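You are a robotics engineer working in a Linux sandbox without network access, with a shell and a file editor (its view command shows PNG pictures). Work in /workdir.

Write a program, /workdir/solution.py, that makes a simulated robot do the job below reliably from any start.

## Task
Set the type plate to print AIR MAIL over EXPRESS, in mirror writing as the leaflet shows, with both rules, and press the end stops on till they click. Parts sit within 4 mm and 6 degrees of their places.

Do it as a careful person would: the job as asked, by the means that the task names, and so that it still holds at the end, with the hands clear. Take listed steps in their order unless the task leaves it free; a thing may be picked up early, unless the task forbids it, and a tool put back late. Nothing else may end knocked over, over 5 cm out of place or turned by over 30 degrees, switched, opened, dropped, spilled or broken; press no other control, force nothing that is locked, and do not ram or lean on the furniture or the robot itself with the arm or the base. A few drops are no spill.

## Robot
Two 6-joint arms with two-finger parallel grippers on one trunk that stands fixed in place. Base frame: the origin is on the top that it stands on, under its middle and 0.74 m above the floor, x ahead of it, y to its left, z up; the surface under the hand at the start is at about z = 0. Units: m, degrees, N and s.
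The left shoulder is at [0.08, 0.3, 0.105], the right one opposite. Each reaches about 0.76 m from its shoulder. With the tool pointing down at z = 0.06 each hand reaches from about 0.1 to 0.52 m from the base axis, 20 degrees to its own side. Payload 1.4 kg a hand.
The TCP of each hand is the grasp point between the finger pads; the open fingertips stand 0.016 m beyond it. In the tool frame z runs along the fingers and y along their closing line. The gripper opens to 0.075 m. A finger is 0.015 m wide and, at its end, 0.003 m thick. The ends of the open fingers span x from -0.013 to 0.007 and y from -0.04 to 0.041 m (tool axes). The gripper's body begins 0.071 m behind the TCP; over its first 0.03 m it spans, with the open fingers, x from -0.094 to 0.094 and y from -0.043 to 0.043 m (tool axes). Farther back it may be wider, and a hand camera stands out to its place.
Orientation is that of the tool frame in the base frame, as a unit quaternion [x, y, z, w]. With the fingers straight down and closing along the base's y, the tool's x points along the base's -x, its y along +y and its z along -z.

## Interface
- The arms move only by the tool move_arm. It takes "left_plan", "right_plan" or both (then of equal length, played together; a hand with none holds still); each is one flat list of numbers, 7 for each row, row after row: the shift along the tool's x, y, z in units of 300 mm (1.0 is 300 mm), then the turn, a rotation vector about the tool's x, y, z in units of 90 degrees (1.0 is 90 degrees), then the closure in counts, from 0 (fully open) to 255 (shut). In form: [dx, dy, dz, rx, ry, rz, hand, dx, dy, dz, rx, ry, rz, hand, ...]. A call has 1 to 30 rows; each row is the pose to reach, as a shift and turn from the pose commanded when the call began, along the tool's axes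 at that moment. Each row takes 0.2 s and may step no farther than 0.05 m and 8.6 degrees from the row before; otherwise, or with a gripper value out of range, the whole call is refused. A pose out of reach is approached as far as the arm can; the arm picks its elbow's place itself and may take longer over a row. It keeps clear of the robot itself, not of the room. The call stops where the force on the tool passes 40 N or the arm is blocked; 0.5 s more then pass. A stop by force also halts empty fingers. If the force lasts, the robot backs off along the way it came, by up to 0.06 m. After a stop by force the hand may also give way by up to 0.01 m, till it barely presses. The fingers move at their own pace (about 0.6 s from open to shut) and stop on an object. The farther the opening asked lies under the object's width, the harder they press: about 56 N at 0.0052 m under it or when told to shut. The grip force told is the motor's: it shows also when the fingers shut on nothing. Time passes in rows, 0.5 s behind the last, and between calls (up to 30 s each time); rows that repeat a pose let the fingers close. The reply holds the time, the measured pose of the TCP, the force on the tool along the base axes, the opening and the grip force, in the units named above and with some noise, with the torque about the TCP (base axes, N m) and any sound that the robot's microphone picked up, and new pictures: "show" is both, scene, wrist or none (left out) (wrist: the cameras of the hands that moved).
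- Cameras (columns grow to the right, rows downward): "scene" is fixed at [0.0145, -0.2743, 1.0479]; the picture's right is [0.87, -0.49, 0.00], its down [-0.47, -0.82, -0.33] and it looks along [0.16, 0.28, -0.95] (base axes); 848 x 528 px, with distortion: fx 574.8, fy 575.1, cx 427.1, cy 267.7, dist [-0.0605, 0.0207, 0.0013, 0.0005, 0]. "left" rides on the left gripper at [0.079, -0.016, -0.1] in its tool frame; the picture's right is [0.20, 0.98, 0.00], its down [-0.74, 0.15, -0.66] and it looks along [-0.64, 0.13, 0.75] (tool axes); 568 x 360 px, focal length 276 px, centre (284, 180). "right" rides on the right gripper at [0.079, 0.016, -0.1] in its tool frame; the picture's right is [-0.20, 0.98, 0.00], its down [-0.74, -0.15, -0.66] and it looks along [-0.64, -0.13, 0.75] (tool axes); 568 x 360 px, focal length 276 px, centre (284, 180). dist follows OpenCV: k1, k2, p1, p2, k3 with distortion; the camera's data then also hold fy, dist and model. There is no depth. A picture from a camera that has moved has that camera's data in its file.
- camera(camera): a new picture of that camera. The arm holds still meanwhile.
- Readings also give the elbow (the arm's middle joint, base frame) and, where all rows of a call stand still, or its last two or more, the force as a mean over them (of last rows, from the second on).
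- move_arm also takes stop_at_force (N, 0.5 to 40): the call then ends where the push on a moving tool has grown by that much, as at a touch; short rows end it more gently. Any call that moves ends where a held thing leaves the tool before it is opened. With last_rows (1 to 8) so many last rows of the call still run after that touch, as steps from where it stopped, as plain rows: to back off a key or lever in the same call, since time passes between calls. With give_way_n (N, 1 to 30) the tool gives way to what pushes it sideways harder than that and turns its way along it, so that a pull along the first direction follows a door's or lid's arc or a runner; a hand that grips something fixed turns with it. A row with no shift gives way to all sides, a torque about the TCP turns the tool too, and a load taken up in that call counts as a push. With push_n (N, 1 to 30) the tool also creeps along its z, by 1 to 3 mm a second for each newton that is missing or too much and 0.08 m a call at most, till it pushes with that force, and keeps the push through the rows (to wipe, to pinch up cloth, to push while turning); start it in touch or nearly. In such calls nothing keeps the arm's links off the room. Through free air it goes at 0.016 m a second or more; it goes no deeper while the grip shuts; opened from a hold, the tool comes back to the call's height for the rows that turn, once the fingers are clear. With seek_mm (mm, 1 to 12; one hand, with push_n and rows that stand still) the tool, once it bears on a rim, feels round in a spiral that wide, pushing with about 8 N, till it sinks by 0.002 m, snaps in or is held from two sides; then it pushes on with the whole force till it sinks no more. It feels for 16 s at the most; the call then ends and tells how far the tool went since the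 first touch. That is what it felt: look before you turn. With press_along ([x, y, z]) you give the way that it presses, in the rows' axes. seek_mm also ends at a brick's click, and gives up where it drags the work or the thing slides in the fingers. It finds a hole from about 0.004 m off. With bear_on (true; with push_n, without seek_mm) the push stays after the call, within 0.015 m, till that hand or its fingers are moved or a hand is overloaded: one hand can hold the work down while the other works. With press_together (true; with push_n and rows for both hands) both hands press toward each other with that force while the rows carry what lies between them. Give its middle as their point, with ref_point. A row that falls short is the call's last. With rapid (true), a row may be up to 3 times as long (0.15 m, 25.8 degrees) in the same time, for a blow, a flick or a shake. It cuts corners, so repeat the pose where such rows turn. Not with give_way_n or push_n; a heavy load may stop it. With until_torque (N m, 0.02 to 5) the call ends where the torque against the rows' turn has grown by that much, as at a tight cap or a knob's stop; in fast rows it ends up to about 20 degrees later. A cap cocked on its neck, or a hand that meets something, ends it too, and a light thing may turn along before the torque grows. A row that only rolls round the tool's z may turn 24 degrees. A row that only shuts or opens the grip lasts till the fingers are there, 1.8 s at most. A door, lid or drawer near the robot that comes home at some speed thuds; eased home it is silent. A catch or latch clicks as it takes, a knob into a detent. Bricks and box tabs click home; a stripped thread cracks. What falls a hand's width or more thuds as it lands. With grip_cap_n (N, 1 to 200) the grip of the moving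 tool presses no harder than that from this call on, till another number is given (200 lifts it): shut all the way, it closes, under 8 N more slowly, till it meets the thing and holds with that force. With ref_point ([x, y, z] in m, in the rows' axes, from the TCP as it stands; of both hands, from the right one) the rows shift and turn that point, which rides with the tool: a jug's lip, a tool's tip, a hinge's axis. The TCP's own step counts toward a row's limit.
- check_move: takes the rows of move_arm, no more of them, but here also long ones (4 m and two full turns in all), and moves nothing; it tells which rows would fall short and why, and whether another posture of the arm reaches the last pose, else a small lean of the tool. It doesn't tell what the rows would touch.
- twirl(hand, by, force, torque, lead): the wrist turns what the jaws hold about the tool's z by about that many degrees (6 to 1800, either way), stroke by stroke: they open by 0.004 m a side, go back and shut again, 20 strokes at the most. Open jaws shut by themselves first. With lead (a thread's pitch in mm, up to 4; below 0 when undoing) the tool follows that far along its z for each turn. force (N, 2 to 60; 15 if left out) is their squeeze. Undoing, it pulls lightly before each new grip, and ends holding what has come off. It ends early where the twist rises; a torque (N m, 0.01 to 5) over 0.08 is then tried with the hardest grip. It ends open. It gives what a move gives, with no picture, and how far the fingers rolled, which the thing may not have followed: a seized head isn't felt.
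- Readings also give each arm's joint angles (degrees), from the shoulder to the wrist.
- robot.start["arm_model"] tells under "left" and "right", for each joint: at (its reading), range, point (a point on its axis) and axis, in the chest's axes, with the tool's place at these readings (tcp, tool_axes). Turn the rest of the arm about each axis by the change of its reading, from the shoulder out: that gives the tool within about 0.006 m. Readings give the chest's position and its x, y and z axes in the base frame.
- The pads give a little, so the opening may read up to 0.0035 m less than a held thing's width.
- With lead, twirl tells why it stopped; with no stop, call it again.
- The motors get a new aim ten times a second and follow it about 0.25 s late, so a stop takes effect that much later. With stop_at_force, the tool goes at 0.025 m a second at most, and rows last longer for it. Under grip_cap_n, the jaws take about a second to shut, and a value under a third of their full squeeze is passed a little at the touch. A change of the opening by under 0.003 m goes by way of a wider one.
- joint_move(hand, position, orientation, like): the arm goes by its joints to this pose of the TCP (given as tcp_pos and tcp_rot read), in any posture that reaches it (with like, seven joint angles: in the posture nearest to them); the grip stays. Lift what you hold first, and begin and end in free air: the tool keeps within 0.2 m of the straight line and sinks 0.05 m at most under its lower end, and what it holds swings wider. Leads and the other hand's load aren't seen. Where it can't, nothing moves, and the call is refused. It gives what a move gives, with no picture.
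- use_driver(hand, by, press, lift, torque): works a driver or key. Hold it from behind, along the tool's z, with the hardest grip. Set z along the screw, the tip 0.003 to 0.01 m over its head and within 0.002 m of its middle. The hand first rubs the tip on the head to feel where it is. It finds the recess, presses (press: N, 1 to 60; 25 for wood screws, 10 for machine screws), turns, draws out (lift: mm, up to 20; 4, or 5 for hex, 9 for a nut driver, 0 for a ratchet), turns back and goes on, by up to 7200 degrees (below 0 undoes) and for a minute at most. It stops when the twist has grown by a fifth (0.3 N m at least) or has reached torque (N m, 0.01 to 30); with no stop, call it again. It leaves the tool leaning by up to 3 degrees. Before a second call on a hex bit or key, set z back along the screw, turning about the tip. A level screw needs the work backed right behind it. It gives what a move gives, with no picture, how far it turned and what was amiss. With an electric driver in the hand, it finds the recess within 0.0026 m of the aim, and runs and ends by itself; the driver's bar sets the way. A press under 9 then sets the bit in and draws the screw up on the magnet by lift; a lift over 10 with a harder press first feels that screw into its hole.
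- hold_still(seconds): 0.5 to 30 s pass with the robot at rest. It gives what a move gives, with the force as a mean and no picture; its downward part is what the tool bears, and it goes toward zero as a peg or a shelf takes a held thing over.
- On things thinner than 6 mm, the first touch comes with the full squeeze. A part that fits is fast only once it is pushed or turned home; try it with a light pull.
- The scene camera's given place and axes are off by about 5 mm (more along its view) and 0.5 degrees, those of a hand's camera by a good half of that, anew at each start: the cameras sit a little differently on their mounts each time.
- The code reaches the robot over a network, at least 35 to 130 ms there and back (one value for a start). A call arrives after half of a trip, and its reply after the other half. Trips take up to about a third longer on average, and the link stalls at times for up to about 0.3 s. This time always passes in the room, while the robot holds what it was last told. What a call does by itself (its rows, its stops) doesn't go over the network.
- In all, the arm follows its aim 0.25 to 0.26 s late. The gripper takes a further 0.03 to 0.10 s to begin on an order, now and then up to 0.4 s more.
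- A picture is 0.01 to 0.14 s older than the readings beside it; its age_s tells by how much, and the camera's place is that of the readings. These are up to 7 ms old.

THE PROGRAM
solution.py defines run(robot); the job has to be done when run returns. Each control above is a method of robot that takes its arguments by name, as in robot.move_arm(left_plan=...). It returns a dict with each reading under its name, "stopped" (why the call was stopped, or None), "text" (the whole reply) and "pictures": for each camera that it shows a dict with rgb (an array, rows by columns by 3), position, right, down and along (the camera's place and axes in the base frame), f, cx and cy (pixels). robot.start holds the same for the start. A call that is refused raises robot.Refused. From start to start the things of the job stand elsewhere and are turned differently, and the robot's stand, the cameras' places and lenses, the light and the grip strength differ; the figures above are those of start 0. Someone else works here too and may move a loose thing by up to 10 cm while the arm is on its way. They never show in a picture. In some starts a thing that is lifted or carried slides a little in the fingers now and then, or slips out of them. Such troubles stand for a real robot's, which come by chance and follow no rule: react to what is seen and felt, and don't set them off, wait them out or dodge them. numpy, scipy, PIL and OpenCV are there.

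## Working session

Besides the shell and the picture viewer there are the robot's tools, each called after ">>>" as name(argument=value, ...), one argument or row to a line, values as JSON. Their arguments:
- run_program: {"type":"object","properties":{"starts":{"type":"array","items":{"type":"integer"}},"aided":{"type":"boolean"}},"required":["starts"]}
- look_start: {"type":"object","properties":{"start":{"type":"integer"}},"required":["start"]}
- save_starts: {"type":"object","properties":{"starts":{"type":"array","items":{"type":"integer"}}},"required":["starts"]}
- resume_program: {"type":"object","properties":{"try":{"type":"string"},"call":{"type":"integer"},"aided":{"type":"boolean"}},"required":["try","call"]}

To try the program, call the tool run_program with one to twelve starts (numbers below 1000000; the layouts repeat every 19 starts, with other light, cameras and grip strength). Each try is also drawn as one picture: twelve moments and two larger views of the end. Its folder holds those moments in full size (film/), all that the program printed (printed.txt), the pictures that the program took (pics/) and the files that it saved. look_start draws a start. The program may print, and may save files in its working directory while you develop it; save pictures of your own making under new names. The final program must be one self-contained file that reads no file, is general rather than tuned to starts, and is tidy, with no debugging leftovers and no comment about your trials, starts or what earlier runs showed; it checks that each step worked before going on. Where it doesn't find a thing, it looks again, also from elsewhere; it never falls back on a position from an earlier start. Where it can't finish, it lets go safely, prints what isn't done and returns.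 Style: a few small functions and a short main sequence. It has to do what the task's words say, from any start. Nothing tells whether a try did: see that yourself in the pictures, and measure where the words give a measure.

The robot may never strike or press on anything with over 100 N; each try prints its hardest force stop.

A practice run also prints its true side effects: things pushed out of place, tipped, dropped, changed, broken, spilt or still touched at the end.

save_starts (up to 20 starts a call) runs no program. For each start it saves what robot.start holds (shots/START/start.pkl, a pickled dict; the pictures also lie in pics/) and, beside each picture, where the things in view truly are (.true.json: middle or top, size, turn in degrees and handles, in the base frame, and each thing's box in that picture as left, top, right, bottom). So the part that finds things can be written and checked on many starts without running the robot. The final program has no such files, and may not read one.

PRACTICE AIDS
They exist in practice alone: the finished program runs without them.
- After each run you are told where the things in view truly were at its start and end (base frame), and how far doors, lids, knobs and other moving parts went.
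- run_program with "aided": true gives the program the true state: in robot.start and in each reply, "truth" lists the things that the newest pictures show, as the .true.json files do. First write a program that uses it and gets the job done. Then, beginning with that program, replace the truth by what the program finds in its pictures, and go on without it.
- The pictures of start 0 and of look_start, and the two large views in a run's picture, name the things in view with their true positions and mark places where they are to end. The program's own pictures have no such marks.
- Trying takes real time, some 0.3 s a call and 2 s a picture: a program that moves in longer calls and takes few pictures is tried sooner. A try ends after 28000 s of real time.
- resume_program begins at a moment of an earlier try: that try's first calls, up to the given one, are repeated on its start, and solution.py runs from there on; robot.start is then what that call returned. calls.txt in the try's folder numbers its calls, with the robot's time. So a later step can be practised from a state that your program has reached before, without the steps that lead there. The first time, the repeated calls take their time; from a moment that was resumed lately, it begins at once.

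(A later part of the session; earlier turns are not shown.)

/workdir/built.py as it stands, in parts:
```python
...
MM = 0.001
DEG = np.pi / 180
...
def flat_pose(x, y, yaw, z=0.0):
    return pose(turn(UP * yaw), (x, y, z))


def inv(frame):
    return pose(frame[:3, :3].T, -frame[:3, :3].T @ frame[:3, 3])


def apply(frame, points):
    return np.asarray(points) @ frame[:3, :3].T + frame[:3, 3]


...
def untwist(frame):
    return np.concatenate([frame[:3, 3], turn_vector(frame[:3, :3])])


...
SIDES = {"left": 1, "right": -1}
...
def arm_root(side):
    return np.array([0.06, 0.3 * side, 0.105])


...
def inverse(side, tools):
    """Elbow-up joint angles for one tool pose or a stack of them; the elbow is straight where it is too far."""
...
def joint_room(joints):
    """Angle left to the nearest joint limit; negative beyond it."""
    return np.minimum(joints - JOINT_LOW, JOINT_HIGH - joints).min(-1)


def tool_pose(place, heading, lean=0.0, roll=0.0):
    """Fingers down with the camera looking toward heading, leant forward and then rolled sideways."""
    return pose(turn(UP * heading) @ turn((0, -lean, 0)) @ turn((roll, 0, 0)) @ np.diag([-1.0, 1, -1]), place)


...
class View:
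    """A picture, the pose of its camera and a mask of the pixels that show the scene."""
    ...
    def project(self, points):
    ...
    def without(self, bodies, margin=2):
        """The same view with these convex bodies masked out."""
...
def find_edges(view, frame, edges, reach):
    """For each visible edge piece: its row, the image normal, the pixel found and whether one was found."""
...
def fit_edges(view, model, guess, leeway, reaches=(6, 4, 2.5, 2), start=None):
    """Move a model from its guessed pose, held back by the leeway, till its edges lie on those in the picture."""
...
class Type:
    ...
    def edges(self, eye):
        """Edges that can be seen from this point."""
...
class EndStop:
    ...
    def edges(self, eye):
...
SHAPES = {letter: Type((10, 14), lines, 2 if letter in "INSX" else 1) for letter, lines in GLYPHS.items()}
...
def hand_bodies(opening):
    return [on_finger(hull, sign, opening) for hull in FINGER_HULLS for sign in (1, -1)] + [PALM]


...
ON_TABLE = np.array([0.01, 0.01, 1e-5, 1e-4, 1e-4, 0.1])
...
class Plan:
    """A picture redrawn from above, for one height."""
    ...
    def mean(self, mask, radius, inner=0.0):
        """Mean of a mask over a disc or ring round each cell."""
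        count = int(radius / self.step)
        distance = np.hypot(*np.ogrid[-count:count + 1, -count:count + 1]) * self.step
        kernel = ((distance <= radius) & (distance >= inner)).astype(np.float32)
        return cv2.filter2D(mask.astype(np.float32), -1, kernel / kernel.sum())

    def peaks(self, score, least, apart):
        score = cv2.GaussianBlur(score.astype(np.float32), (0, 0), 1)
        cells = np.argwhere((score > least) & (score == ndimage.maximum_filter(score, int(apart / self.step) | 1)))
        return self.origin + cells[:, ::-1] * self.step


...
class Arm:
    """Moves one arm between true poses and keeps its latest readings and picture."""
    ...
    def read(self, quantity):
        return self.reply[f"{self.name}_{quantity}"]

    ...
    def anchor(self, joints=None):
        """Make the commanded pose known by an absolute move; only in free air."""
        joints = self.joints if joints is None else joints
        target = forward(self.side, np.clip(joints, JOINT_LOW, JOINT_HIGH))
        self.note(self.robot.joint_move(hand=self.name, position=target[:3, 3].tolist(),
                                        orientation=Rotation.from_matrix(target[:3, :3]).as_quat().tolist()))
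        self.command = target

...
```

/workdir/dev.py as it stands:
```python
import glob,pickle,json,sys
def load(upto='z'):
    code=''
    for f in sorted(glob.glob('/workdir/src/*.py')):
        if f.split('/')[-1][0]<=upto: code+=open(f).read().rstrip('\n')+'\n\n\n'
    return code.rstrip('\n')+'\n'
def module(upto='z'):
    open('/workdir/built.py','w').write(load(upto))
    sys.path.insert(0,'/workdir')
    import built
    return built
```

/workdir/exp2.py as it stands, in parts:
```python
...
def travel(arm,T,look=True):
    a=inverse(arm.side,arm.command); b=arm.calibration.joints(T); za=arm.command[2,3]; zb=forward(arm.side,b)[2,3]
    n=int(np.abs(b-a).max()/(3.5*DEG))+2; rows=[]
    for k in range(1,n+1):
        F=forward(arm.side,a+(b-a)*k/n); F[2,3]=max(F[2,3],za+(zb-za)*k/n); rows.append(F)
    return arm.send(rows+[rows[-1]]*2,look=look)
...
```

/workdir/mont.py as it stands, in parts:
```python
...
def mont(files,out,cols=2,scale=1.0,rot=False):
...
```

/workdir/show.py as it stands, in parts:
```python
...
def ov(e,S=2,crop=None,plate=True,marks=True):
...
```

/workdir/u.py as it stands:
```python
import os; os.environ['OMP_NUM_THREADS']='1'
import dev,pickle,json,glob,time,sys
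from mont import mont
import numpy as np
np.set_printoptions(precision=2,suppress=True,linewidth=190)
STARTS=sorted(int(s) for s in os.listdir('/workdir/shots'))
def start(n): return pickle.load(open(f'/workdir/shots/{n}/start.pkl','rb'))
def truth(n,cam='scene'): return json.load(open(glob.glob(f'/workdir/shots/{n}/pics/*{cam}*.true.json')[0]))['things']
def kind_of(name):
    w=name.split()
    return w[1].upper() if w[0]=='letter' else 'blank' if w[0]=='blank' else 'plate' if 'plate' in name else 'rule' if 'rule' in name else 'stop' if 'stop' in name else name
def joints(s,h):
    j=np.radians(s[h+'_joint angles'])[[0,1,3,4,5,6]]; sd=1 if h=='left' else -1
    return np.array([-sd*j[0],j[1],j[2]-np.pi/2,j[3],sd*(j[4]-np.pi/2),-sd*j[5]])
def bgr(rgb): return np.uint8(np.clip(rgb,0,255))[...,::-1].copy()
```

>>> run_program(
  starts=[0],
)

```text
start 0: the program ran to its end; ended at 115 s after 32 calls; force stops 0; side effects: ty spare1 was pushed out of place; ty spare0 was pushed out of place; ty plate is still touched; picture: runs/009_start0/film.png
truly, at the start (base frame, m): type plate middle [0.31, 0.0, 0.011], turned -90.0 degrees; letter a type block middle [0.433, 0.103, 0.012], turned -48.0 degrees; letter i type block middle [0.332, -0.412, 0.012], turned 22.0 degrees; letter r type block middle [0.269, 0.234, 0.012], turned -133.0 degrees; blank type block middle [0.427, -0.328, 0.01], turned 73.0 degrees; letter m type block middle [0.19, 0.047, 0.012], turned 34.0 degrees; letter a type block middle [0.419, 0.274, 0.012], turned -14.0 degrees; letter i type block middle [0.467, 0.351, 0.012], turned -58.0 degrees; letter l type block middle [0.232, 0.163, 0.012], turned -139.0 degrees; letter e type block middle [0.382, -0.359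, 0.012], turned -10.0 degrees; letter x type block middle [0.453, 0.017, 0.012], turned 150.0 degrees; letter p type block middle [0.173, -0.117, 0.012], turned 129.0 degrees; letter r type block middle [0.255, 0.359, 0.012], turned -62.0 degrees; letter e type block middle [0.501, -0.072, 0.012], turned 25.0 degrees; letter s type block middle [0.225, -0.23, 0.012], turned 123.0 degrees; letter s type block middle [0.397, -0.23, 0.012], turned 25.0 degrees
truly, at the end (base frame, m): type plate middle [0.149, -0.442, 0.065], turned 110.0 degrees; letter a type block middle [0.433, 0.103, 0.012], turned -48.0 degrees; letter i type block middle [0.331, -0.415, 0.012], turned 28.0 degrees; letter r type block middle [0.269, 0.234, 0.012], turned -133.0 degrees; blank type block middle [0.427, -0.328, 0.01], turned 73.0 degrees; letter m type block middle [0.19, 0.047, 0.012], turned 34.0 degrees; letter a type block middle [0.419, 0.274, 0.012], turned -14.0 degrees; letter i type block middle [0.467, 0.351, 0.012], turned -58.0 degrees; letter l type block middle [0.232, 0.163, 0.012], turned -139.0 degrees; letter e type block middle [0.386, -0.39, 0.012], turned 18.0 degrees; letter x type block middle [0.48, -0.006, 0.012], turned -172.0 degrees; letter p type block middle [0.173, -0.117, 0.012], turned 129.0 degrees; letter r type block middle [0.255, 0.359, 0.012], turned -62.0 degrees; letter e type block middle [0.501, -0.072, 0.012], turned 25.0 degrees; letter s type block middle [0.216, -0.237, 0.012], turned 102.0 degrees; letter s type block middle [0.384, -0.361, 0.012], turned 127.0 degrees
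), ('I', [0.46, 0.36], 125), ('R', [0.25, 0.36], -60), ('stop', [0.21, -0.36], 0), ('stop', [0.1, 0.12], 0)]
first 1.5670023 119 0.9834710743801653 [ 6.49  2.36 -0.95 -0.32 -0.38 -1.11] True
  plate 119 0.98 [-0.01 -0.01  0.    0.   -0.01 -0.01] True sd [0.12 0.12 0.26 0.18 0.18 0.11]
  plate 139 0.97 [ 0.53 -0.43  0.35 -0.12  0.25  0.11] True sd [0.11 0.09 0.1  0.08 0.14 0.08]
  plate 87 0.99 [ 0.73 -0.62  0.76 -0.24 -0.05  0.04] True sd [0.46 0.08 0.14 0.19 0.2  0.11]
  not found stop
first 1.4881185 119 0.952 [18.66  5.57 -3.52 -2.12 -2.6   1.56] True
  plate 119 0.95 [-0.1  -0.19  0.55 -0.1   0.04  0.01] True sd [0.17 0.16 0.26 0.15 0.21 0.13]
  plate 79 0.93 [ 0.84  1.    0.39 -0.46  0.07 -0.12] True sd [0.7  0.1  0.18 0.18 0.22 0.12]
  plate 124 1.0 [ 0.13  0.43  0.35  0.08 -0.22 -0.06] True sd [0.12 0.09 0.1  0.09 0.15 0.09]
  part stop 0.97 30 1.0 [-1.52  0.18  1.94  0.47 -0.13  0.  ] sd [ 0.7   0.22  1.48  1.13  4.3  57.21] map [-5.07  3.51  0.85]
  part stop 1.0 30 1.0 [-1.49  0.17  1.95  0.58 -0.23 -0.01] sd [ 0.69  0.22  1.48  1.08  4.26 57.18] map [ 0.01 -0.04 -0.3 ]
  at grip [ 6.58 -3.24 51.87 -0.01  0.02 -0.24]
  shut 0.0 42.9 [-0.  0.  0.  0.  0.  0.] 0 0.0 [1000.  1000.  1000.    57.3   57.3   57.3] [0.5, 0.2, 0.2]
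  lifted [-0.  0.  0.  0. -0. -0.] 0
  plate 44 0.94 [-1.39 -2.31 -0.27 -0.22 -0.42  0.25] True sd [0.98 0.39 1.98 0.4  1.12 0.31]
  mouth [-188.68  -72.9   137.88    0.14    0.42  -26.73]
  mouth [-6.51 40.36  3.42 -0.19 -0.05  0.15]
  mouth [-6.43  1.9   5.45 -0.31 -0.27  0.17]
time_s: 98.6
left_tcp_pos: [0.0979, 0.1129, 0.0788]
left_tcp_rot: [0.011, 0.997, -0.005, 0.08]
left_wrist_force: [0.3, -0.5, 0.6]
left_mean force: [0.22, -0.2, 0.01]
left_torque: [-0.02, 0.01, -0.02]
left_opening: 0.042
left_grip_force: 0.1
left_joint angles: [73.7, -17.7, 0.0, 128.9, 65.5, 98.6, 72.1]
left_elbow: [0.0431, 0.3581, 0.3559]
right_tcp_pos: [0.3406, 0.067, 0.0329]
right_tcp_rot: [0.702, -0.692, -0.128, -0.108]
right_wrist_force: [-2.3, -3.4, 8.0]
right_mean force: [-1.53, -2.76, 8.61]
right_torque: [0.04, 0.04, -0.02]
right_opening: 0.0
right_grip_force: 43.2
right_joint angles: [51.2, 39.1, 0.0, 72.4, 54.5, 76.8, -38.1]
right_elbow: [0.1771, -0.155, 0.31]
right joints allow a turn about the tool's z of: [160.0, -80.0]
the right tool went since the first touch: [0.0004, -0.0001, -0.0001]
chest position: [-0.0, -0.0001, 0.105]
chest axes: [[1.0, 0.0, 0.0001], [0.0, 1.0, 0.0], [-0.0001, 0.0, 1.0]]
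  end [-5.61  0.66 -0.79  0.14 -0.82 -0.41]
```

```bash
cd /workdir && cut -c1-220 runs/009_start0/calls.txt | tail -22; python3 show.py 009
```

```text
11 38.8 s move_arm
12 40.2 s move_arm
13 46.8 s move_arm
14 49.0 s move_arm
15 52.7 s move_arm
16 58.0 s move_arm
17 59.4 s move_arm
18 64.8 s move_arm
19 65.6 s move_arm
20 66.5 s move_arm
21 67.8 s move_arm
22 69.9 s move_arm
23 74.1 s move_arm
24 75.5 s move_arm
25 79.1 s move_arm
26 80.8 s move_arm
27 98.6 s move_arm
28 104.6 s move_arm
29 106.0 s move_arm
30 106.8 s joint_move
31 113.4 s move_arm
32 115.5 s move_arm
[(0, 'cal', None), (1, 'cal', None), (2, 'cal', None), (3, 'hover', 'stop'), (4, 'cal', None), (5, 'cal', None), (6, 'cal', None), (7, 'hover', 'stop'), (8, 'near', 'stop'), (9, 'lifted', 'stop'), (10, 'over', 'stop'), (11, 'mouth', 'stop'), (12, 'down', 'stop'), (13, 'open', 'stop'), (14, 'up', 'stop')]
```

View /workdir/runs/009_start0/film.png

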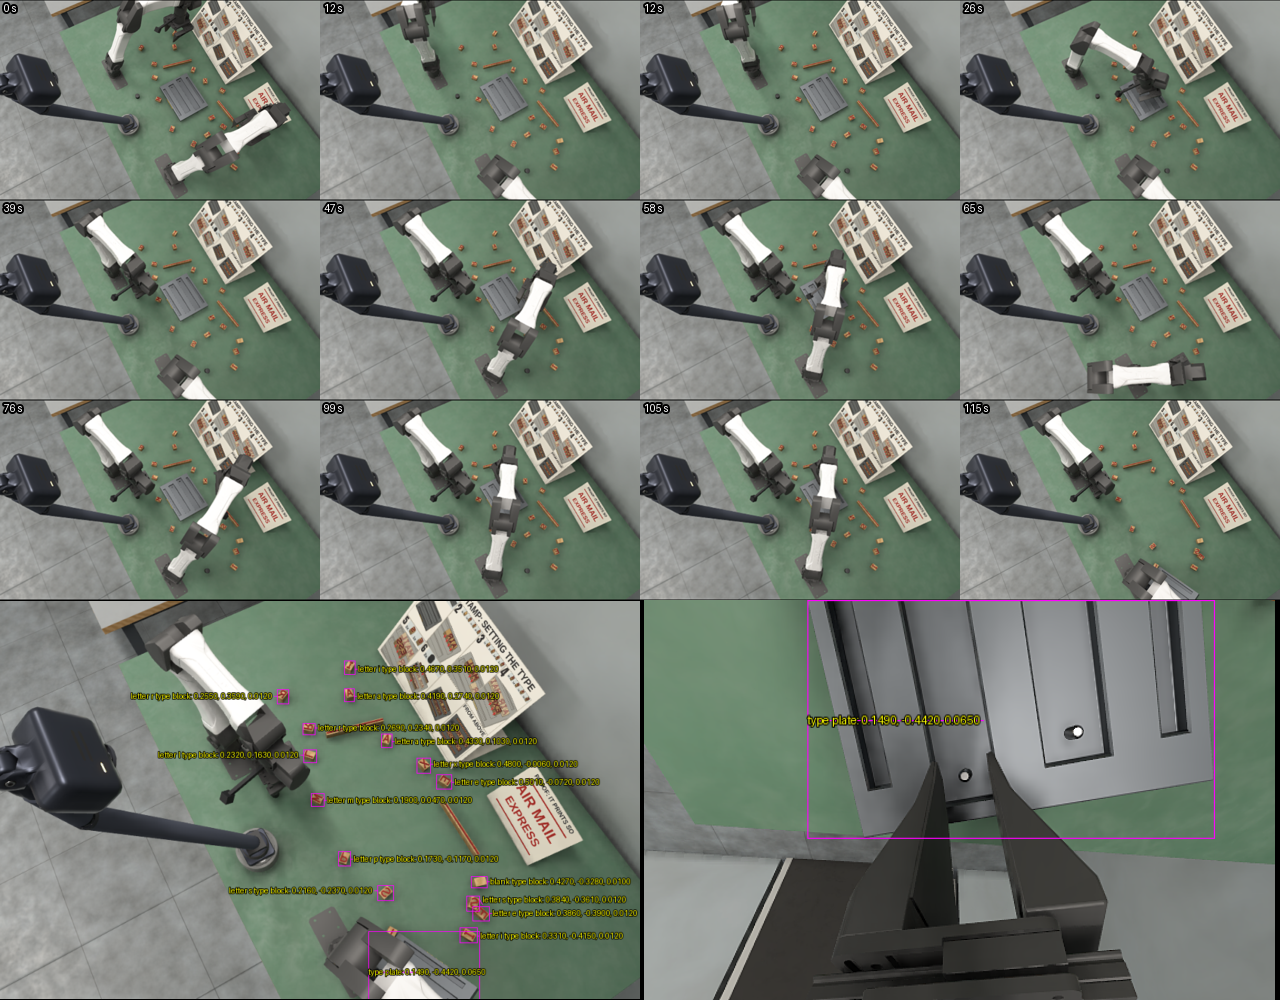

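```bash
cd /workdir && python3 - <<'E'
from show import *
L=pickle.load(open('runs/009_start0/log.pkl','rb'))
for i in (3,7,8): print(L[i]['tool'][:3,3],inverse(SIDES[L[i]['h']],L[i]['tool'])/DEG)
mont([ov(L[i],1.4,None,plate=False) for i in (3,7)],'v/m.png',2)
E
cat > solution.py <<'E'
exec(open('/workdir/exp2.py').read())
def run(robot):
    a=Arm(robot,'right'); a.anchor(); root=arm_root(-1)*[1,1,0]; first=True; res=[]
    travel(a,tool_pose(root+[.27,0,.1],0),look=False)
    for r in (.08,.1,.12,.14,.16,.18,.2,.22,.24):
      for lean in (-20,0,15):
        line=''
        for h in (0,30,60,90,110):
            T=tool_pose(root+[r,0,.026],h*DEG,lean*DEG); q=inverse(-1,T)
            d=untwist(inv(a.command)@T)/np.repeat([.3,np.pi/2],3)
            t=robot.check_move(right_plan=d.tolist()+[0]); res.append((r,lean,h,joint_room(q),t['text']))
            if first and r>.13: print(t); first=False
    pickle.dump(res,open('res.pkl','wb'))
E
```

```text
[0.09 0.12 0.08] [-74.28 -18.95  40.26  66.07   9.11 -73.77]
[ 0.21 -0.36  0.08] [-24.72 -35.09  49.44  57.41   8.16 -23.11]
[ 0.21 -0.36  0.08] [-24.73 -35.09  49.44  57.41   8.16 -23.11]
```

View /workdir/v/m.png

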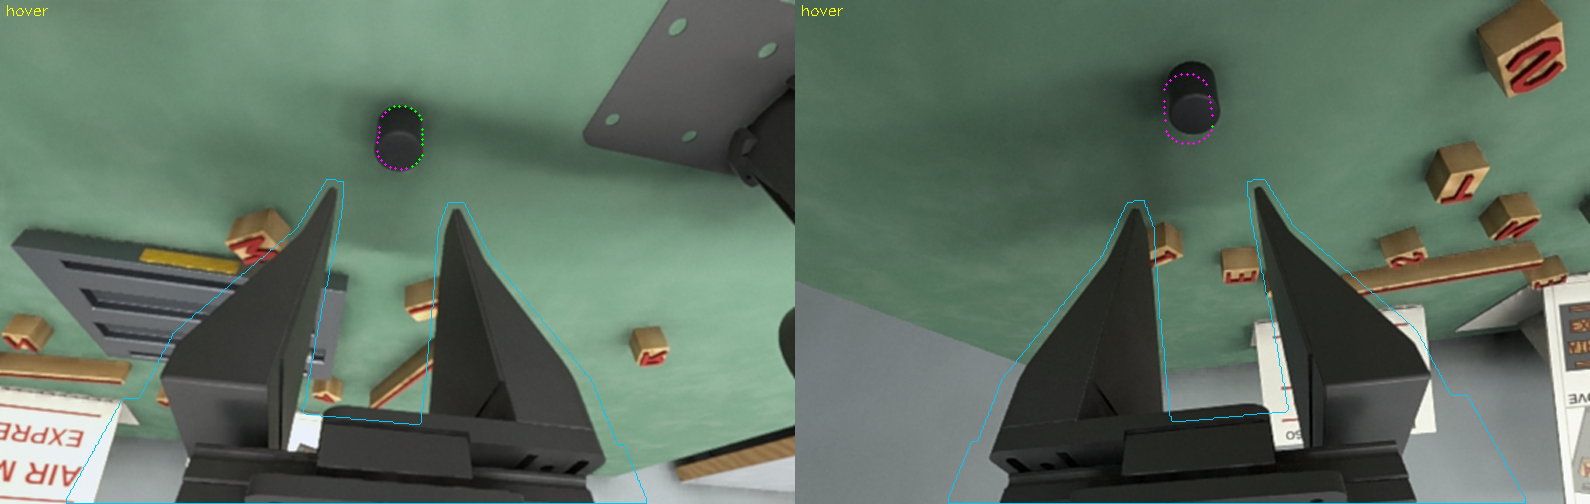

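>>> run_program(
  starts=[0],
)

```text
start 0: the program ran to its end; ended at 16 s after 137 calls; force stops 0; side effects: none; picture: runs/010_start0/film.png
truly, at the start (base frame, m): type plate middle [0.31, 0.0, 0.011], turned -90.0 degrees; letter a type block middle [0.433, 0.103, 0.012], turned -48.0 degrees; letter i type block middle [0.332, -0.412, 0.012], turned 22.0 degrees; letter r type block middle [0.269, 0.234, 0.012], turned -133.0 degrees; blank type block middle [0.427, -0.328, 0.01], turned 73.0 degrees; letter m type block middle [0.19, 0.047, 0.012], turned 34.0 degrees; letter a type block middle [0.419, 0.274, 0.012], turned -14.0 degrees; letter i type block middle [0.467, 0.351, 0.012], turned -58.0 degrees; letter l type block middle [0.232, 0.163, 0.012], turned -139.0 degrees; letter e type block middle [0.382, -0.359, 0.012], turned -10.0 degrees; letter x type block middle [0.453, 0.017, 0.012], turned 150.0 degrees; letter p type block middle [0.173, -0.117, 0.012], turned 129.0 degrees; letter r type block middle [0.255, 0.359, 0.012], turned -62.0 degrees; letter e type block middle [0.501, -0.072, 0.012], turned 25.0 degrees; letter s type block middle [0.225, -0.23, 0.012], turned 123.0 degrees; letter s type block middle [0.397, -0.23, 0.012], turned 25.0 degrees
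truly, at the end (base frame, m): type plate middle [0.31, 0.0, 0.011], turned -90.0 degrees; letter a type block middle [0.433, 0.103, 0.012], turned -48.0 degrees; letter i type block middle [0.332, -0.412, 0.012], turned 22.0 degrees; letter r type block middle [0.269, 0.234, 0.012], turned -133.0 degrees; blank type block middle [0.427, -0.328, 0.01], turned 73.0 degrees; letter m type block middle [0.19, 0.047, 0.012], turned 34.0 degrees; letter a type block middle [0.419, 0.274, 0.012], turned -14.0 degrees; letter i type block middle [0.467, 0.351, 0.012], turned -58.0 degrees; letter l type block middle [0.232, 0.163, 0.012], turned -139.0 degrees; letter e type block middle [0.382, -0.359, 0.012], turned -10.0 degrees; letter x type block middle [0.453, 0.017, 0.012], turned 150.0 degrees; letter p type block middle [0.173, -0.117, 0.012], turned 129.0 degrees; letter r type block middle [0.255, 0.359, 0.012], turned -62.0 degrees; letter e type block middle [0.501, -0.072, 0.012], turned 25.0 degrees; letter s type block middle [0.225, -0.23, 0.012], turned 123.0 degrees; letter s type block middle [0.397, -0.23, 0.012], turned 25.0 degrees
{'stopped': None, 'text': 'every row is in reach', 'every row is in reach': '', 'pictures': {}}
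```

```bash
cd /workdir && python3 - <<'E'
import pickle,numpy as np,collections
R=pickle.load(open('runs/010_start0/res.pkl','rb'))
for k in range(0,len(R),5):
    print(R[k][0],R[k][1],' | '.join(f"{np.degrees(x[3]):4.0f} {'ok  ' if 'every row' in x[4] else 'SELF' if 'itself' in x[4] or 'own' in x[4] else 'no  '}" for x in R[k:k+5]))
for t in list({x[4][:60]:x[4] for x in R}.values())[:6]: print(t,'\n')
E
```

```text
0.08 -20   21 no   |   21 no   |   21 no   |   20 no   |   16 no  
0.08 0   22 no   |   21 no   |   20 no   |   17 no   |   14 no  
0.08 15   16 no   |   17 no   |   17 no   |   13 no   |    4 no  
0.1 -20   21 no   |   22 no   |   23 no   |   22 no   |   17 no  
0.1 0   25 no   |   24 no   |   22 no   |   20 no   |   18 no  
0.1 15   18 no   |   18 no   |   19 no   |   18 no   |    4 no  
0.12 -20   21 ok   |   22 no   |   24 ok   |   24 no   |   19 no  
0.12 0   28 no   |   27 no   |   25 ok   |   22 no   |   20 no  
0.12 15   20 no   |   20 no   |   21 no   |   22 no   |    4 no  
0.14 -20   21 ok   |   22 ok   |   25 ok   |   27 ok   |   21 ok  
0.14 0   31 no   |   30 no   |   28 ok   |   25 ok   |   23 ok  
0.14 15   22 no   |   22 no   |   24 ok   |   25 ok   |    4 ok  
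0.16 -20   20 ok   |   22 ok   |   25 ok   |   29 ok   |   23 ok  
0.16 0   33 ok   |   32 ok   |   31 ok   |   28 ok   |   21 ok  
0.16 15   25 no   |   25 no   |   26 ok   |   25 ok   |    4 ok  
0.18 -20   19 ok   |   21 ok   |   25 ok   |   30 ok   |   26 ok  
0.18 0   33 ok   |   33 ok   |   33 ok   |   31 ok   |   19 ok  
0.18 15   28 no   |   28 ok   |   30 ok   |   25 ok   |    4 ok  
0.2 -20   18 ok   |   20 ok   |   25 ok   |   31 ok   |   29 ok  
0.2 0   34 ok   |   34 ok   |   33 ok   |   33 ok   |   18 ok  
0.2 15   31 ok   |   32 ok   |   33 ok   |   25 ok   |    4 ok  
0.22 -20   16 ok   |   18 ok   |   24 ok   |   32 ok   |   32 ok  
0.22 0   34 ok   |   34 ok   |   34 ok   |   33 ok   |   16 ok  
0.22 15   35 ok   |   35 ok   |   37 ok   |   25 ok   |    4 ok  
0.24 -20   15 ok   |   17 ok   |   23 ok   |   32 ok   |   29 ok  
0.24 0   33 ok   |   33 ok   |   34 ok   |   34 ok   |   15 ok  
0.24 15   38 ok   |   39 ok   |   40 ok   |   25 ok   |    4 ok  
right hand would fall short: row 1 (row 1: the arm would meet the robot's body; short by 0.013 m and 1.0 degrees; no clear posture reaches the last pose from here; it does with the tool turned by [-14.0, 0.0, -4.0] degrees about the base axes) 

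every row is in reach 
```

```bash
cd /workdir && cat > solution.py <<'E'
exec(open('/workdir/exp2.py').read())
def run(robot):
    a=Arm(robot,'right'); a.anchor(); root=arm_root(-1)*[1,1,0]; res=[]; rng=np.random.default_rng(0)
    for sw in (0,70,-70):
      travel(a,tool_pose(root+[.25*np.cos(sw*DEG),.25*np.sin(sw*DEG),.1],sw*DEG),look=False); n=0
      while n<(500 if sw>=0 else 100):
        r=rng.uniform(.07,.21) if n%3 or sw!=70 else rng.uniform(.15,.36); s=(sw+rng.uniform(-35,35))*DEG
        T=tool_pose(root+[r*np.cos(s),r*np.sin(s),rng.choice([.026,.05,.08,.12])],s+rng.uniform(-110,110)*DEG,rng.uniform(-25,30)*DEG); q=inverse(-1,T)
        if joint_room(q)<0: continue
        d=untwist(inv(a.command)@T)/np.repeat([.3,np.pi/2],3); n+=1
        res.append((T,robot.check_move(right_plan=d.tolist()+[0])['text']))
    pickle.dump(res,open('res.pkl','wb'))
E
```

```text
(no output)
```

>>> run_program(
  starts=[0],
)

```text
start 0: the program ran to its end; ended at 117 s after 1105 calls; force stops 0; side effects: none; picture: runs/011_start0/film.png
truly, at the start (base frame, m): type plate middle [0.31, 0.0, 0.011], turned -90.0 degrees; letter a type block middle [0.433, 0.103, 0.012], turned -48.0 degrees; letter i type block middle [0.332, -0.412, 0.012], turned 22.0 degrees; letter r type block middle [0.269, 0.234, 0.012], turned -133.0 degrees; blank type block middle [0.427, -0.328, 0.01], turned 73.0 degrees; letter m type block middle [0.19, 0.047, 0.012], turned 34.0 degrees; letter a type block middle [0.419, 0.274, 0.012], turned -14.0 degrees; letter i type block middle [0.467, 0.351, 0.012], turned -58.0 degrees; letter l type block middle [0.232, 0.163, 0.012], turned -139.0 degrees; letter e type block middle [0.382, -0.359, 0.012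], turned -10.0 degrees; letter x type block middle [0.453, 0.017, 0.012], turned 150.0 degrees; letter p type block middle [0.173, -0.117, 0.012], turned 129.0 degrees; letter r type block middle [0.255, 0.359, 0.012], turned -62.0 degrees; letter e type block middle [0.501, -0.072, 0.012], turned 25.0 degrees; letter s type block middle [0.225, -0.23, 0.012], turned 123.0 degrees; letter s type block middle [0.397, -0.23, 0.012], turned 25.0 degrees
truly, at the end (base frame, m): type plate middle [0.31, 0.0, 0.011], turned -90.0 degrees; letter a type block middle [0.433, 0.103, 0.012], turned -48.0 degrees; letter i type block middle [0.332, -0.412, 0.012], turned 22.0 degrees; letter r type block middle [0.269, 0.234, 0.012], turned -133.0 degrees; blank type block middle [0.427, -0.328, 0.01], turned 73.0 degrees; letter m type block middle [0.19, 0.047, 0.012], turned 34.0 degrees; letter a type block middle [0.419, 0.274, 0.012], turned -14.0 degrees; letter i type block middle [0.467, 0.351, 0.012], turned -58.0 degrees; letter l type block middle [0.232, 0.163, 0.012], turned -139.0 degrees; letter e type block middle [0.382, -0.359, 0.012], turned -10.0 degrees; letter x type block middle [0.453, 0.017, 0.012], turned 150.0 degrees; letter p type block middle [0.173, -0.117, 0.012], turned 129.0 degrees; letter r type block middle [0.255, 0.359, 0.012], turned -62.0 degrees; letter e type block middle [0.501, -0.072, 0.012], turned 25.0 degrees; letter s type block middle [0.225, -0.23, 0.012], turned 123.0 degrees; letter s type block middle [0.397, -0.23, 0.012], turned 25.0 degrees
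```

```bash
cd /workdir && cat > t20.py <<'E'
from show import *
import re,collections
from scipy.optimize import minimize
R=pickle.load(open('runs/011_start0/res.pkl','rb'))
print(collections.Counter(re.sub(r'[-\d.]+','',t)[:130] for _,t in R).most_common(6))
T=np.array([x[0] for x in R]); bad=np.array(['every row' not in x[1] and 'another posture' not in x[1] for x in R]); root=arm_root(-1)
def gap(p):
    out=[]
    for c in (p[:3],p[3:6]*[1,1,1],p[3:6]*[1,-1,1]):
        w=T[:,:3,:3]@c+T[:,:3,3]; out.append(np.hypot(*(w-root)[:,:2].T)+p[8]*np.maximum(w[:,2]-p[9],0)-(p[6] if len(out)==0 else p[7]))
    w=T[:,:3,3]; out.append(np.hypot(*(w-root)[:,:2].T)-p[10])
    return np.min(out,0)
p0=np.array([.09,.016,-.11,0,.04,-.08,.07,.08,.3,.12,.09])
f=lambda p:np.logaddexp(0,np.where(bad,1,-1)*gap(p)/.003).sum()+(((p-p0)/np.r_[[.03]*8,.5,.05,.03])**2).sum()
p=minimize(f,p0,method='Powell').x; g=gap(p); print(p*1e3,bad.sum(),(bad&(g>0)).sum(),(~bad&(g<0)).sum(),np.sort(g[bad])[-25:]*1e3,np.sort(g[~bad])[:12]*1e3)
for i in np.flatnonzero(bad&(g>.008))[:30]: print(T[i][:3,3],inverse(-1,T[i])/DEG,g[i].round(3),R[i][1][43:120])
E
python3 t20.py
```

```text
[('every row is in reach', 727), ("right hand would fall short: row  (row : the arm would meet the robot's body; short by  m and  degrees; no clear posture reaches t", 365), ("right hand would fall short: row  (row : the arm would meet the robot's body; short by  m and  degrees; another posture of the arm", 8)]
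[271.99  16.38   2.55 -36.88  -2.98 -66.91  89.07 156.45 607.8  107.71  92.67] 365 78 80 [ 82.52  85.41  95.65 100.15 100.64 113.67 122.42 122.46 130.33 132.73 133.36 136.63 138.22 140.08 146.47 160.98 161.19 164.29 168.82 169.02 172.68 190.88 191.   193.38 221.95] [-50.04 -45.24 -39.65 -31.97 -29.09 -29.   -28.28 -27.7  -27.03 -26.17 -25.78 -25.32]
[ 0.2  -0.33  0.05] [ -8.6  -30.03  52.69  56.63   5.81 -28.16] 0.015 the arm would meet the robot's body; short by 0.025 m and 5.0 degrees; no cle
[ 0.2  -0.38  0.05] [-29.28 -28.71  52.28  51.7    4.79 -17.62] 0.023 the arm would meet the robot's body; short by 0.031 m and 4.0 degrees; no cle
[ 0.18 -0.33  0.08] [-10.79 -34.99  48.05  66.34   2.66 -13.92] 0.016 the arm would meet the robot's body; short by 0.032 m and 2.0 degrees; no cle
[ 0.18 -0.29  0.03] [ 17.44   1.11  44.63  64.37  -5.34 -14.27] 0.016 the arm would meet the robot's body; short by 0.005 m and 1.0 degrees; no cle
[ 0.2  -0.26  0.05] [ 16.1  -39.91  57.45  52.54   2.65  -7.27] 0.009 the arm would meet the robot's body; short by 0.045 m and 11.0 degrees; no cl
[ 0.2  -0.21  0.03] [ 36.88 -14.46  49.5   50.52   1.4  -17.51] 0.034 the arm would meet the robot's body; short by 0.009 m and 3.0 degrees; no cle
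[ 0.22 -0.34  0.03] [-12.38 -20.67  53.33  46.58   1.14  -5.98] 0.011 the arm would meet the robot's body; short by 0.021 m and 2.0 degrees; no cle
[ 0.15 -0.26  0.12] [ 46.88 -26.5   37.5   84.59  -4.14 -36.35] 0.01 the arm would meet the robot's body; short by 0.003 m and 2.0 degrees; no cle
[ 0.22 -0.36  0.05] [-25.22 -35.75  56.52  47.36  10.19 -23.78] 0.012 the arm would meet the robot's body; short by 0.03 m and 6.0 degrees; no clea
[ 0.2  -0.31  0.03] [ -3.23 -25.77  56.22  49.85  -1.56   9.03] 0.012 the arm would meet the robot's body; short by 0.021 m and 2.0 degrees; no cle
[ 0.19 -0.29  0.08] [  6.38 -26.67  44.36  66.23   0.84  -7.88] 0.034 the arm would meet the robot's body; short by 0.011 m and 1.0 degrees; no cle
[ 0.18 -0.22  0.03] [ 39.55 -11.63  48.46  54.98  -0.49 -15.04] 0.029 the arm would meet the robot's body; short by 0.019 m and 6.0 degrees; no cle
[ 0.17 -0.22  0.03] [ 41.05 -17.75  52.52  55.62  -0.13 -18.05] 0.01 the arm would meet the robot's body; short by 0.044 m and 14.0 degrees; no cl
[-0.01 -0.01  0.08] [113.2    6.87  18.05  65.33  -2.42 -84.09] 0.161 the arm would meet the robot's body; short by 0.109 m and 83.0 degrees; no cl
[ 0.03 -0.03  0.08] [89.25 18.02  6.36 74.53  3.96 23.76] 0.078 the arm would meet the robot's body; short by 0.038 m and 4.0 degrees; no cle
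[ 0.05 -0.02  0.05] [ 90.69   3.67  26.84  57.83 -11.83  81.96] 0.133 the arm would meet the robot's body; short by 0.032 m and 17.0 degrees; no cl
[0.1  0.05 0.03] [ 87.58   8.92  29.25  28.58 -15.84  32.43] 0.122 the arm would meet the robot's body; short by 0.011 m and 2.0 degrees; no cle
[ 0.01 -0.06  0.05] [103.75  -5.07  35.47  57.64 -17.7   83.57] 0.096 the arm would meet the robot's body; short by 0.052 m and 19.0 degrees; no cl
[ 0.06 -0.03  0.05] [ 86.85  -6.27  37.58  41.9   15.09 -40.81] 0.073 the arm would meet the robot's body; short by 0.032 m and 19.0 degrees; no cl
[ 0.02 -0.05  0.03] [ 97.77  -3.32  39.81  45.16  15.12 -60.63] 0.101 the arm would meet the robot's body; short by 0.081 m and 50.0 degrees; no cl
[ 0.13 -0.19  0.05] [ 77.87   1.83  39.54  70.97  -9.72 -22.33] 0.024 the arm would meet the robot's body; short by 0.008 m and 2.0 degrees; no cle
[0.   0.01 0.12] [100.94   2.91  12.18  58.71  -7.86  25.19] 0.065 the arm would meet the robot's body; short by 0.068 m and 7.0 degrees; no cle
[ 0.01 -0.09  0.08] [94.31  7.06 20.37 72.55  5.24 27.45] 0.1 the arm would meet the robot's body; short by 0.043 m and 4.0 degrees; no cle
[0.08 0.04 0.03] [ 94.98  23.68   9.88  59.02  -4.77 -61.56] 0.193 the arm would meet the robot's body; short by 0.058 m and 36.0 degrees; no cl
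[ 0.14 -0.21  0.03] [50.15 -3.91 46.69 62.58 -0.97 -3.54] 0.013 the arm would meet the robot's body; short by 0.024 m and 3.0 degrees; no cle
[0.03 0.02 0.05] [100.9   21.31   6.61  63.12  -0.79 -37.04] 0.114 the arm would meet the robot's body; short by 0.078 m and 34.0 degrees; no cl
[0.11 0.01 0.05] [ 89.38  13.89  16.42  59.93  -1.06 -77.55] 0.169 the arm would meet the robot's body; short by 0.032 m and 30.0 degrees; no cl
[ 0.   -0.04  0.08] [102.71   0.72  22.89  70.71 -13.73 107.69] 0.13 the arm would meet the robot's body; short by 0.056 m and 28.0 degrees; no cl
[0.03 0.03 0.12] [102.84  13.8    0.58  75.82  -2.   -84.3 ] 0.222 the arm would meet the robot's body; short by 0.077 m and 61.0 degrees; no cl
[0.11 0.02 0.03] [ 94.56  30.19   5.08  66.62 -15.4  -51.58] 0.191 the arm would meet the robot's body; short by 0.037 m and 25.0 degrees; no cl
```

```bash
cd /workdir && cat > t20.py <<'E'
from show import *
from scipy.optimize import minimize
R=pickle.load(open('runs/011_start0/res.pkl','rb'))
T=np.array([x[0] for x in R]); bad=np.array(['every row' not in x[1] and 'another posture' not in x[1] for x in R]); root=arm_root(-1); Q=inverse(-1,T)
S=np.array([[.085,.016,-.105],[-.04,.06,-.085],[-.04,-.06,-.085],[-.09,0,-.2],[0,0,0]])
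def gaps(p):
    S2=S.copy(); S2[0]=p[12:15]; W=np.einsum('nij,kj->nki',T[:,:3,:3],S2)+T[:,None,:3,3]; r=np.array([p[0],p[1],p[1],p[2],p[3]])
    own=np.hypot(np.hypot(*(W-root).T[:2]).T,np.maximum(W[...,2]-p[4],0))-r
    post=np.hypot(W[...,0]-p[5]-p[6]*W[...,2],W[...,1])-r-p[7]
    sh=root+np.c_[np.cos(Q[:,0]),np.sin(Q[:,0]),0*Q[:,0]]*.02; d=np.c_[np.cos(Q[:,0])*np.sin(Q[:,1]),np.sin(Q[:,0])*np.sin(Q[:,1]),np.cos(Q[:,1])]
    rel=W-sh[:,None]; t=np.clip((rel*d[:,None]).sum(2),0,.264); up=np.linalg.norm(rel-t[...,None]*d[:,None],axis=2)-r-p[8]
    return np.c_[own,post,up]
gap=lambda p:gaps(p).min(1)
p0=np.array([.08,.08,.09,.07,.12,0,-.1,0,0,0,0,0,.085,.016,-.105])
f=lambda p:np.logaddexp(0,np.where(bad,1,-1)*gap(p)/.003).sum()+(((p-p0)/np.r_[[.03]*6,.2,[.03]*5,[.01]*3])**2).sum()
p=minimize(f,p0,method='Powell').x; g=gap(p); print(p*1e3,bad.sum(),(bad&(g>0)).sum(),(~bad&(g<0)).sum(),np.sort(g[bad])[-25:]*1e3,np.sort(g[~bad])[:12]*1e3); print(np.bincount(gaps(p)[bad].argmin(1)))
for i in np.flatnonzero(bad&(g>.008))[:12]: print(T[i][:3,3],Q[i]/DEG,g[i].round(3),R[i][1][78:120])
E
python3 t20.py
```

```text
[  75.1    97.71  133.91   88.45  111.84   16.88 -520.47   -4.93  -14.52   -0.     -0.      0.     81.72   20.57 -120.45] 365 47 40 [ 5.63  6.1   6.14  6.68  6.83  6.95  6.98  7.41  8.09  8.34  8.46  8.86  8.95  9.26 10.97 11.22 11.28 11.77 12.05 12.69 13.8  18.89 23.3  27.02 27.87] [-28.83 -22.5  -20.81 -20.65 -17.53 -17.18 -16.96 -16.77 -16.57 -14.46 -13.7  -13.13]
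[43 41 50  0 23  2 17  3 17 15 65 36 39  0 14]
[ 0.15 -0.36  0.08] [-31.58 -40.12  49.76  71.76   8.7  -45.01] 0.014 ; short by 0.006 m and 1.0 degrees; no cle
[ 0.16 -0.32  0.08] [  4.91 -31.82  47.76  74.56  -0.54 -46.54] 0.009 ; short by 0.009 m and 3.0 degrees; no cle
[ 0.15 -0.28  0.08] [ 47.13 -12.    44.64  79.15 -11.69 -26.87] 0.008 ; short by 0.007 m and 3.0 degrees; no cle
[ 0.15 -0.24  0.12] [ 14.53 -35.61  39.85  85.14  -1.3   64.74] 0.012 ; short by 0.007 m and 2.0 degrees; no cle
[ 0.15 -0.26  0.12] [ 46.88 -26.5   37.5   84.59  -4.14 -36.35] 0.012 ; short by 0.003 m and 2.0 degrees; no cle
[ 0.04 -0.17  0.03] [110.61 -20.9   54.27  55.95   0.6  -41.65] 0.011 ; short by 0.013 m and 7.0 degrees; no cle
[ 0.07 -0.15  0.03] [ 98.   -20.48  53.8   55.71   2.01 -64.23] 0.013 ; short by 0.014 m and 9.0 degrees; no cle
[ 0.05 -0.2   0.05] [ 77.59 -27.    53.26  67.83   2.89  35.21] 0.009 ; short by 0.042 m and 7.0 degrees; no cle
[ 0.13 -0.19  0.05] [ 77.87   1.83  39.54  70.97  -9.72 -22.33] 0.019 ; short by 0.008 m and 2.0 degrees; no cle
[ 0.07 -0.15  0.03] [ 73.73 -18.52  52.81  55.23  -0.59  50.43] 0.028 ; short by 0.006 m and 2.0 degrees; no cle
[ 0.07 -0.16  0.05] [ 78.99 -28.91  52.22  63.12  -5.97  59.08] 0.008 ; short by 0.017 m and 6.0 degrees; no cle
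[ 0.03 -0.18  0.03] [ 78.85 -11.51  52.52  60.82   8.72  35.88] 0.023 ; short by 0.041 m and 7.0 degrees; no cle
```

```bash
cd /workdir && cat >> show.py <<'E'
U=np.r_[[1/MM]*3,[1/DEG]*3]
def vw(e): T=e['tool']; return View(e['pic'],T@e['mount'],e['gains']).without([apply(T,b) for b in hand_bodies(e['opening'])],3)
def LOG(n): return pickle.load(open(glob.glob(f'runs/{n}*/log.pkl')[0],'rb'))
E
python3 - <<'E'
import os; os.chdir('/workdir')
from show import *
L=LOG('009'); ims=[]
for i in (3,7):
    e=L[i]; v=vw(e); plan=Plan(v,e['frame'][:3,3],.06,2*MM,.012)
    shade = plan.mean(plan.bright * plan.green, 34 * MM, 22 * MM) / (plan.mean(plan.green, 34 * MM, 22 * MM) + 0.01)
    dark = plan.clear & ~plan.green & ~plan.warm & (plan.bright < 0.95 * shade)
    score = plan.mean(dark, 11 * MM) - 2 * plan.mean(dark, 32 * MM, 22 * MM)
    alone = plan.mean(plan.green, 32 * MM, 22 * MM)
    print(score.max(),alone[30,30],plan.peaks(score*(alone>.6),.55,.03),plan.rgb[30,30],plan.rgb[30,45])
    for sp in plan.peaks(score*(alone>.6),.55,.03):
        f=fit_edges(v, SHAPES["stop"].edges, flat_pose(*sp, 0), ON_TABLE, (3, 2)); print(f.hits,f.share,f.frame[:2,3])
        f=fit_edges(v, SHAPES["stop"].edges, flat_pose(*sp, 0), [.01,.01,.01,.01,.01,.01], (5,3, 2)); print(f.hits,f.share,f.frame[:3,3])
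        ed,n,t,ff=find_edges(v,f.frame,SHAPES['stop'].edges(apply(inv(f.frame),v.camera[:3,3])),3); print(((t-v.project(apply(f.frame,ed[:,:3])))*n).sum(1))
E
```

```text
0.9896907 1.0 [[0.1  0.12]] [41.71 43.29 43.09] [71.11 94.62 77.74]
15 0.5 [0.1  0.12]
30 1.0 [0.1  0.12 0.01]
[-0.11 -0.07 -0.04 -0.08  0.03  0.1   0.3   0.14  0.31  0.08 -0.05 -0.08 -0.26 -0.22 -0.08 -0.    0.12  0.17  0.03  0.03 -0.08 -0.11  0.19  0.08  0.    0.4  -0.32 -0.39  0.31  0.47]
1.0 0.9858491 [[ 0.2  -0.36]] [30.61 32.56 32.55] [63.06 80.85 67.16]
29 0.9666666666666667 [ 0.2  -0.36]
30 1.0 [ 0.2  -0.36  0.  ]
[-0.01 -0.04 -0.13 -0.17 -0.18  0.07  0.08 -0.07 -0.03 -0.2  -0.36 -0.16 -0.04  0.15  0.35  0.46  0.46  0.15  0.04 -0.01 -0.03 -0.06 -0.57 -0.75 -0.19  0.47  0.35  0.17  0.11  0.42]
```

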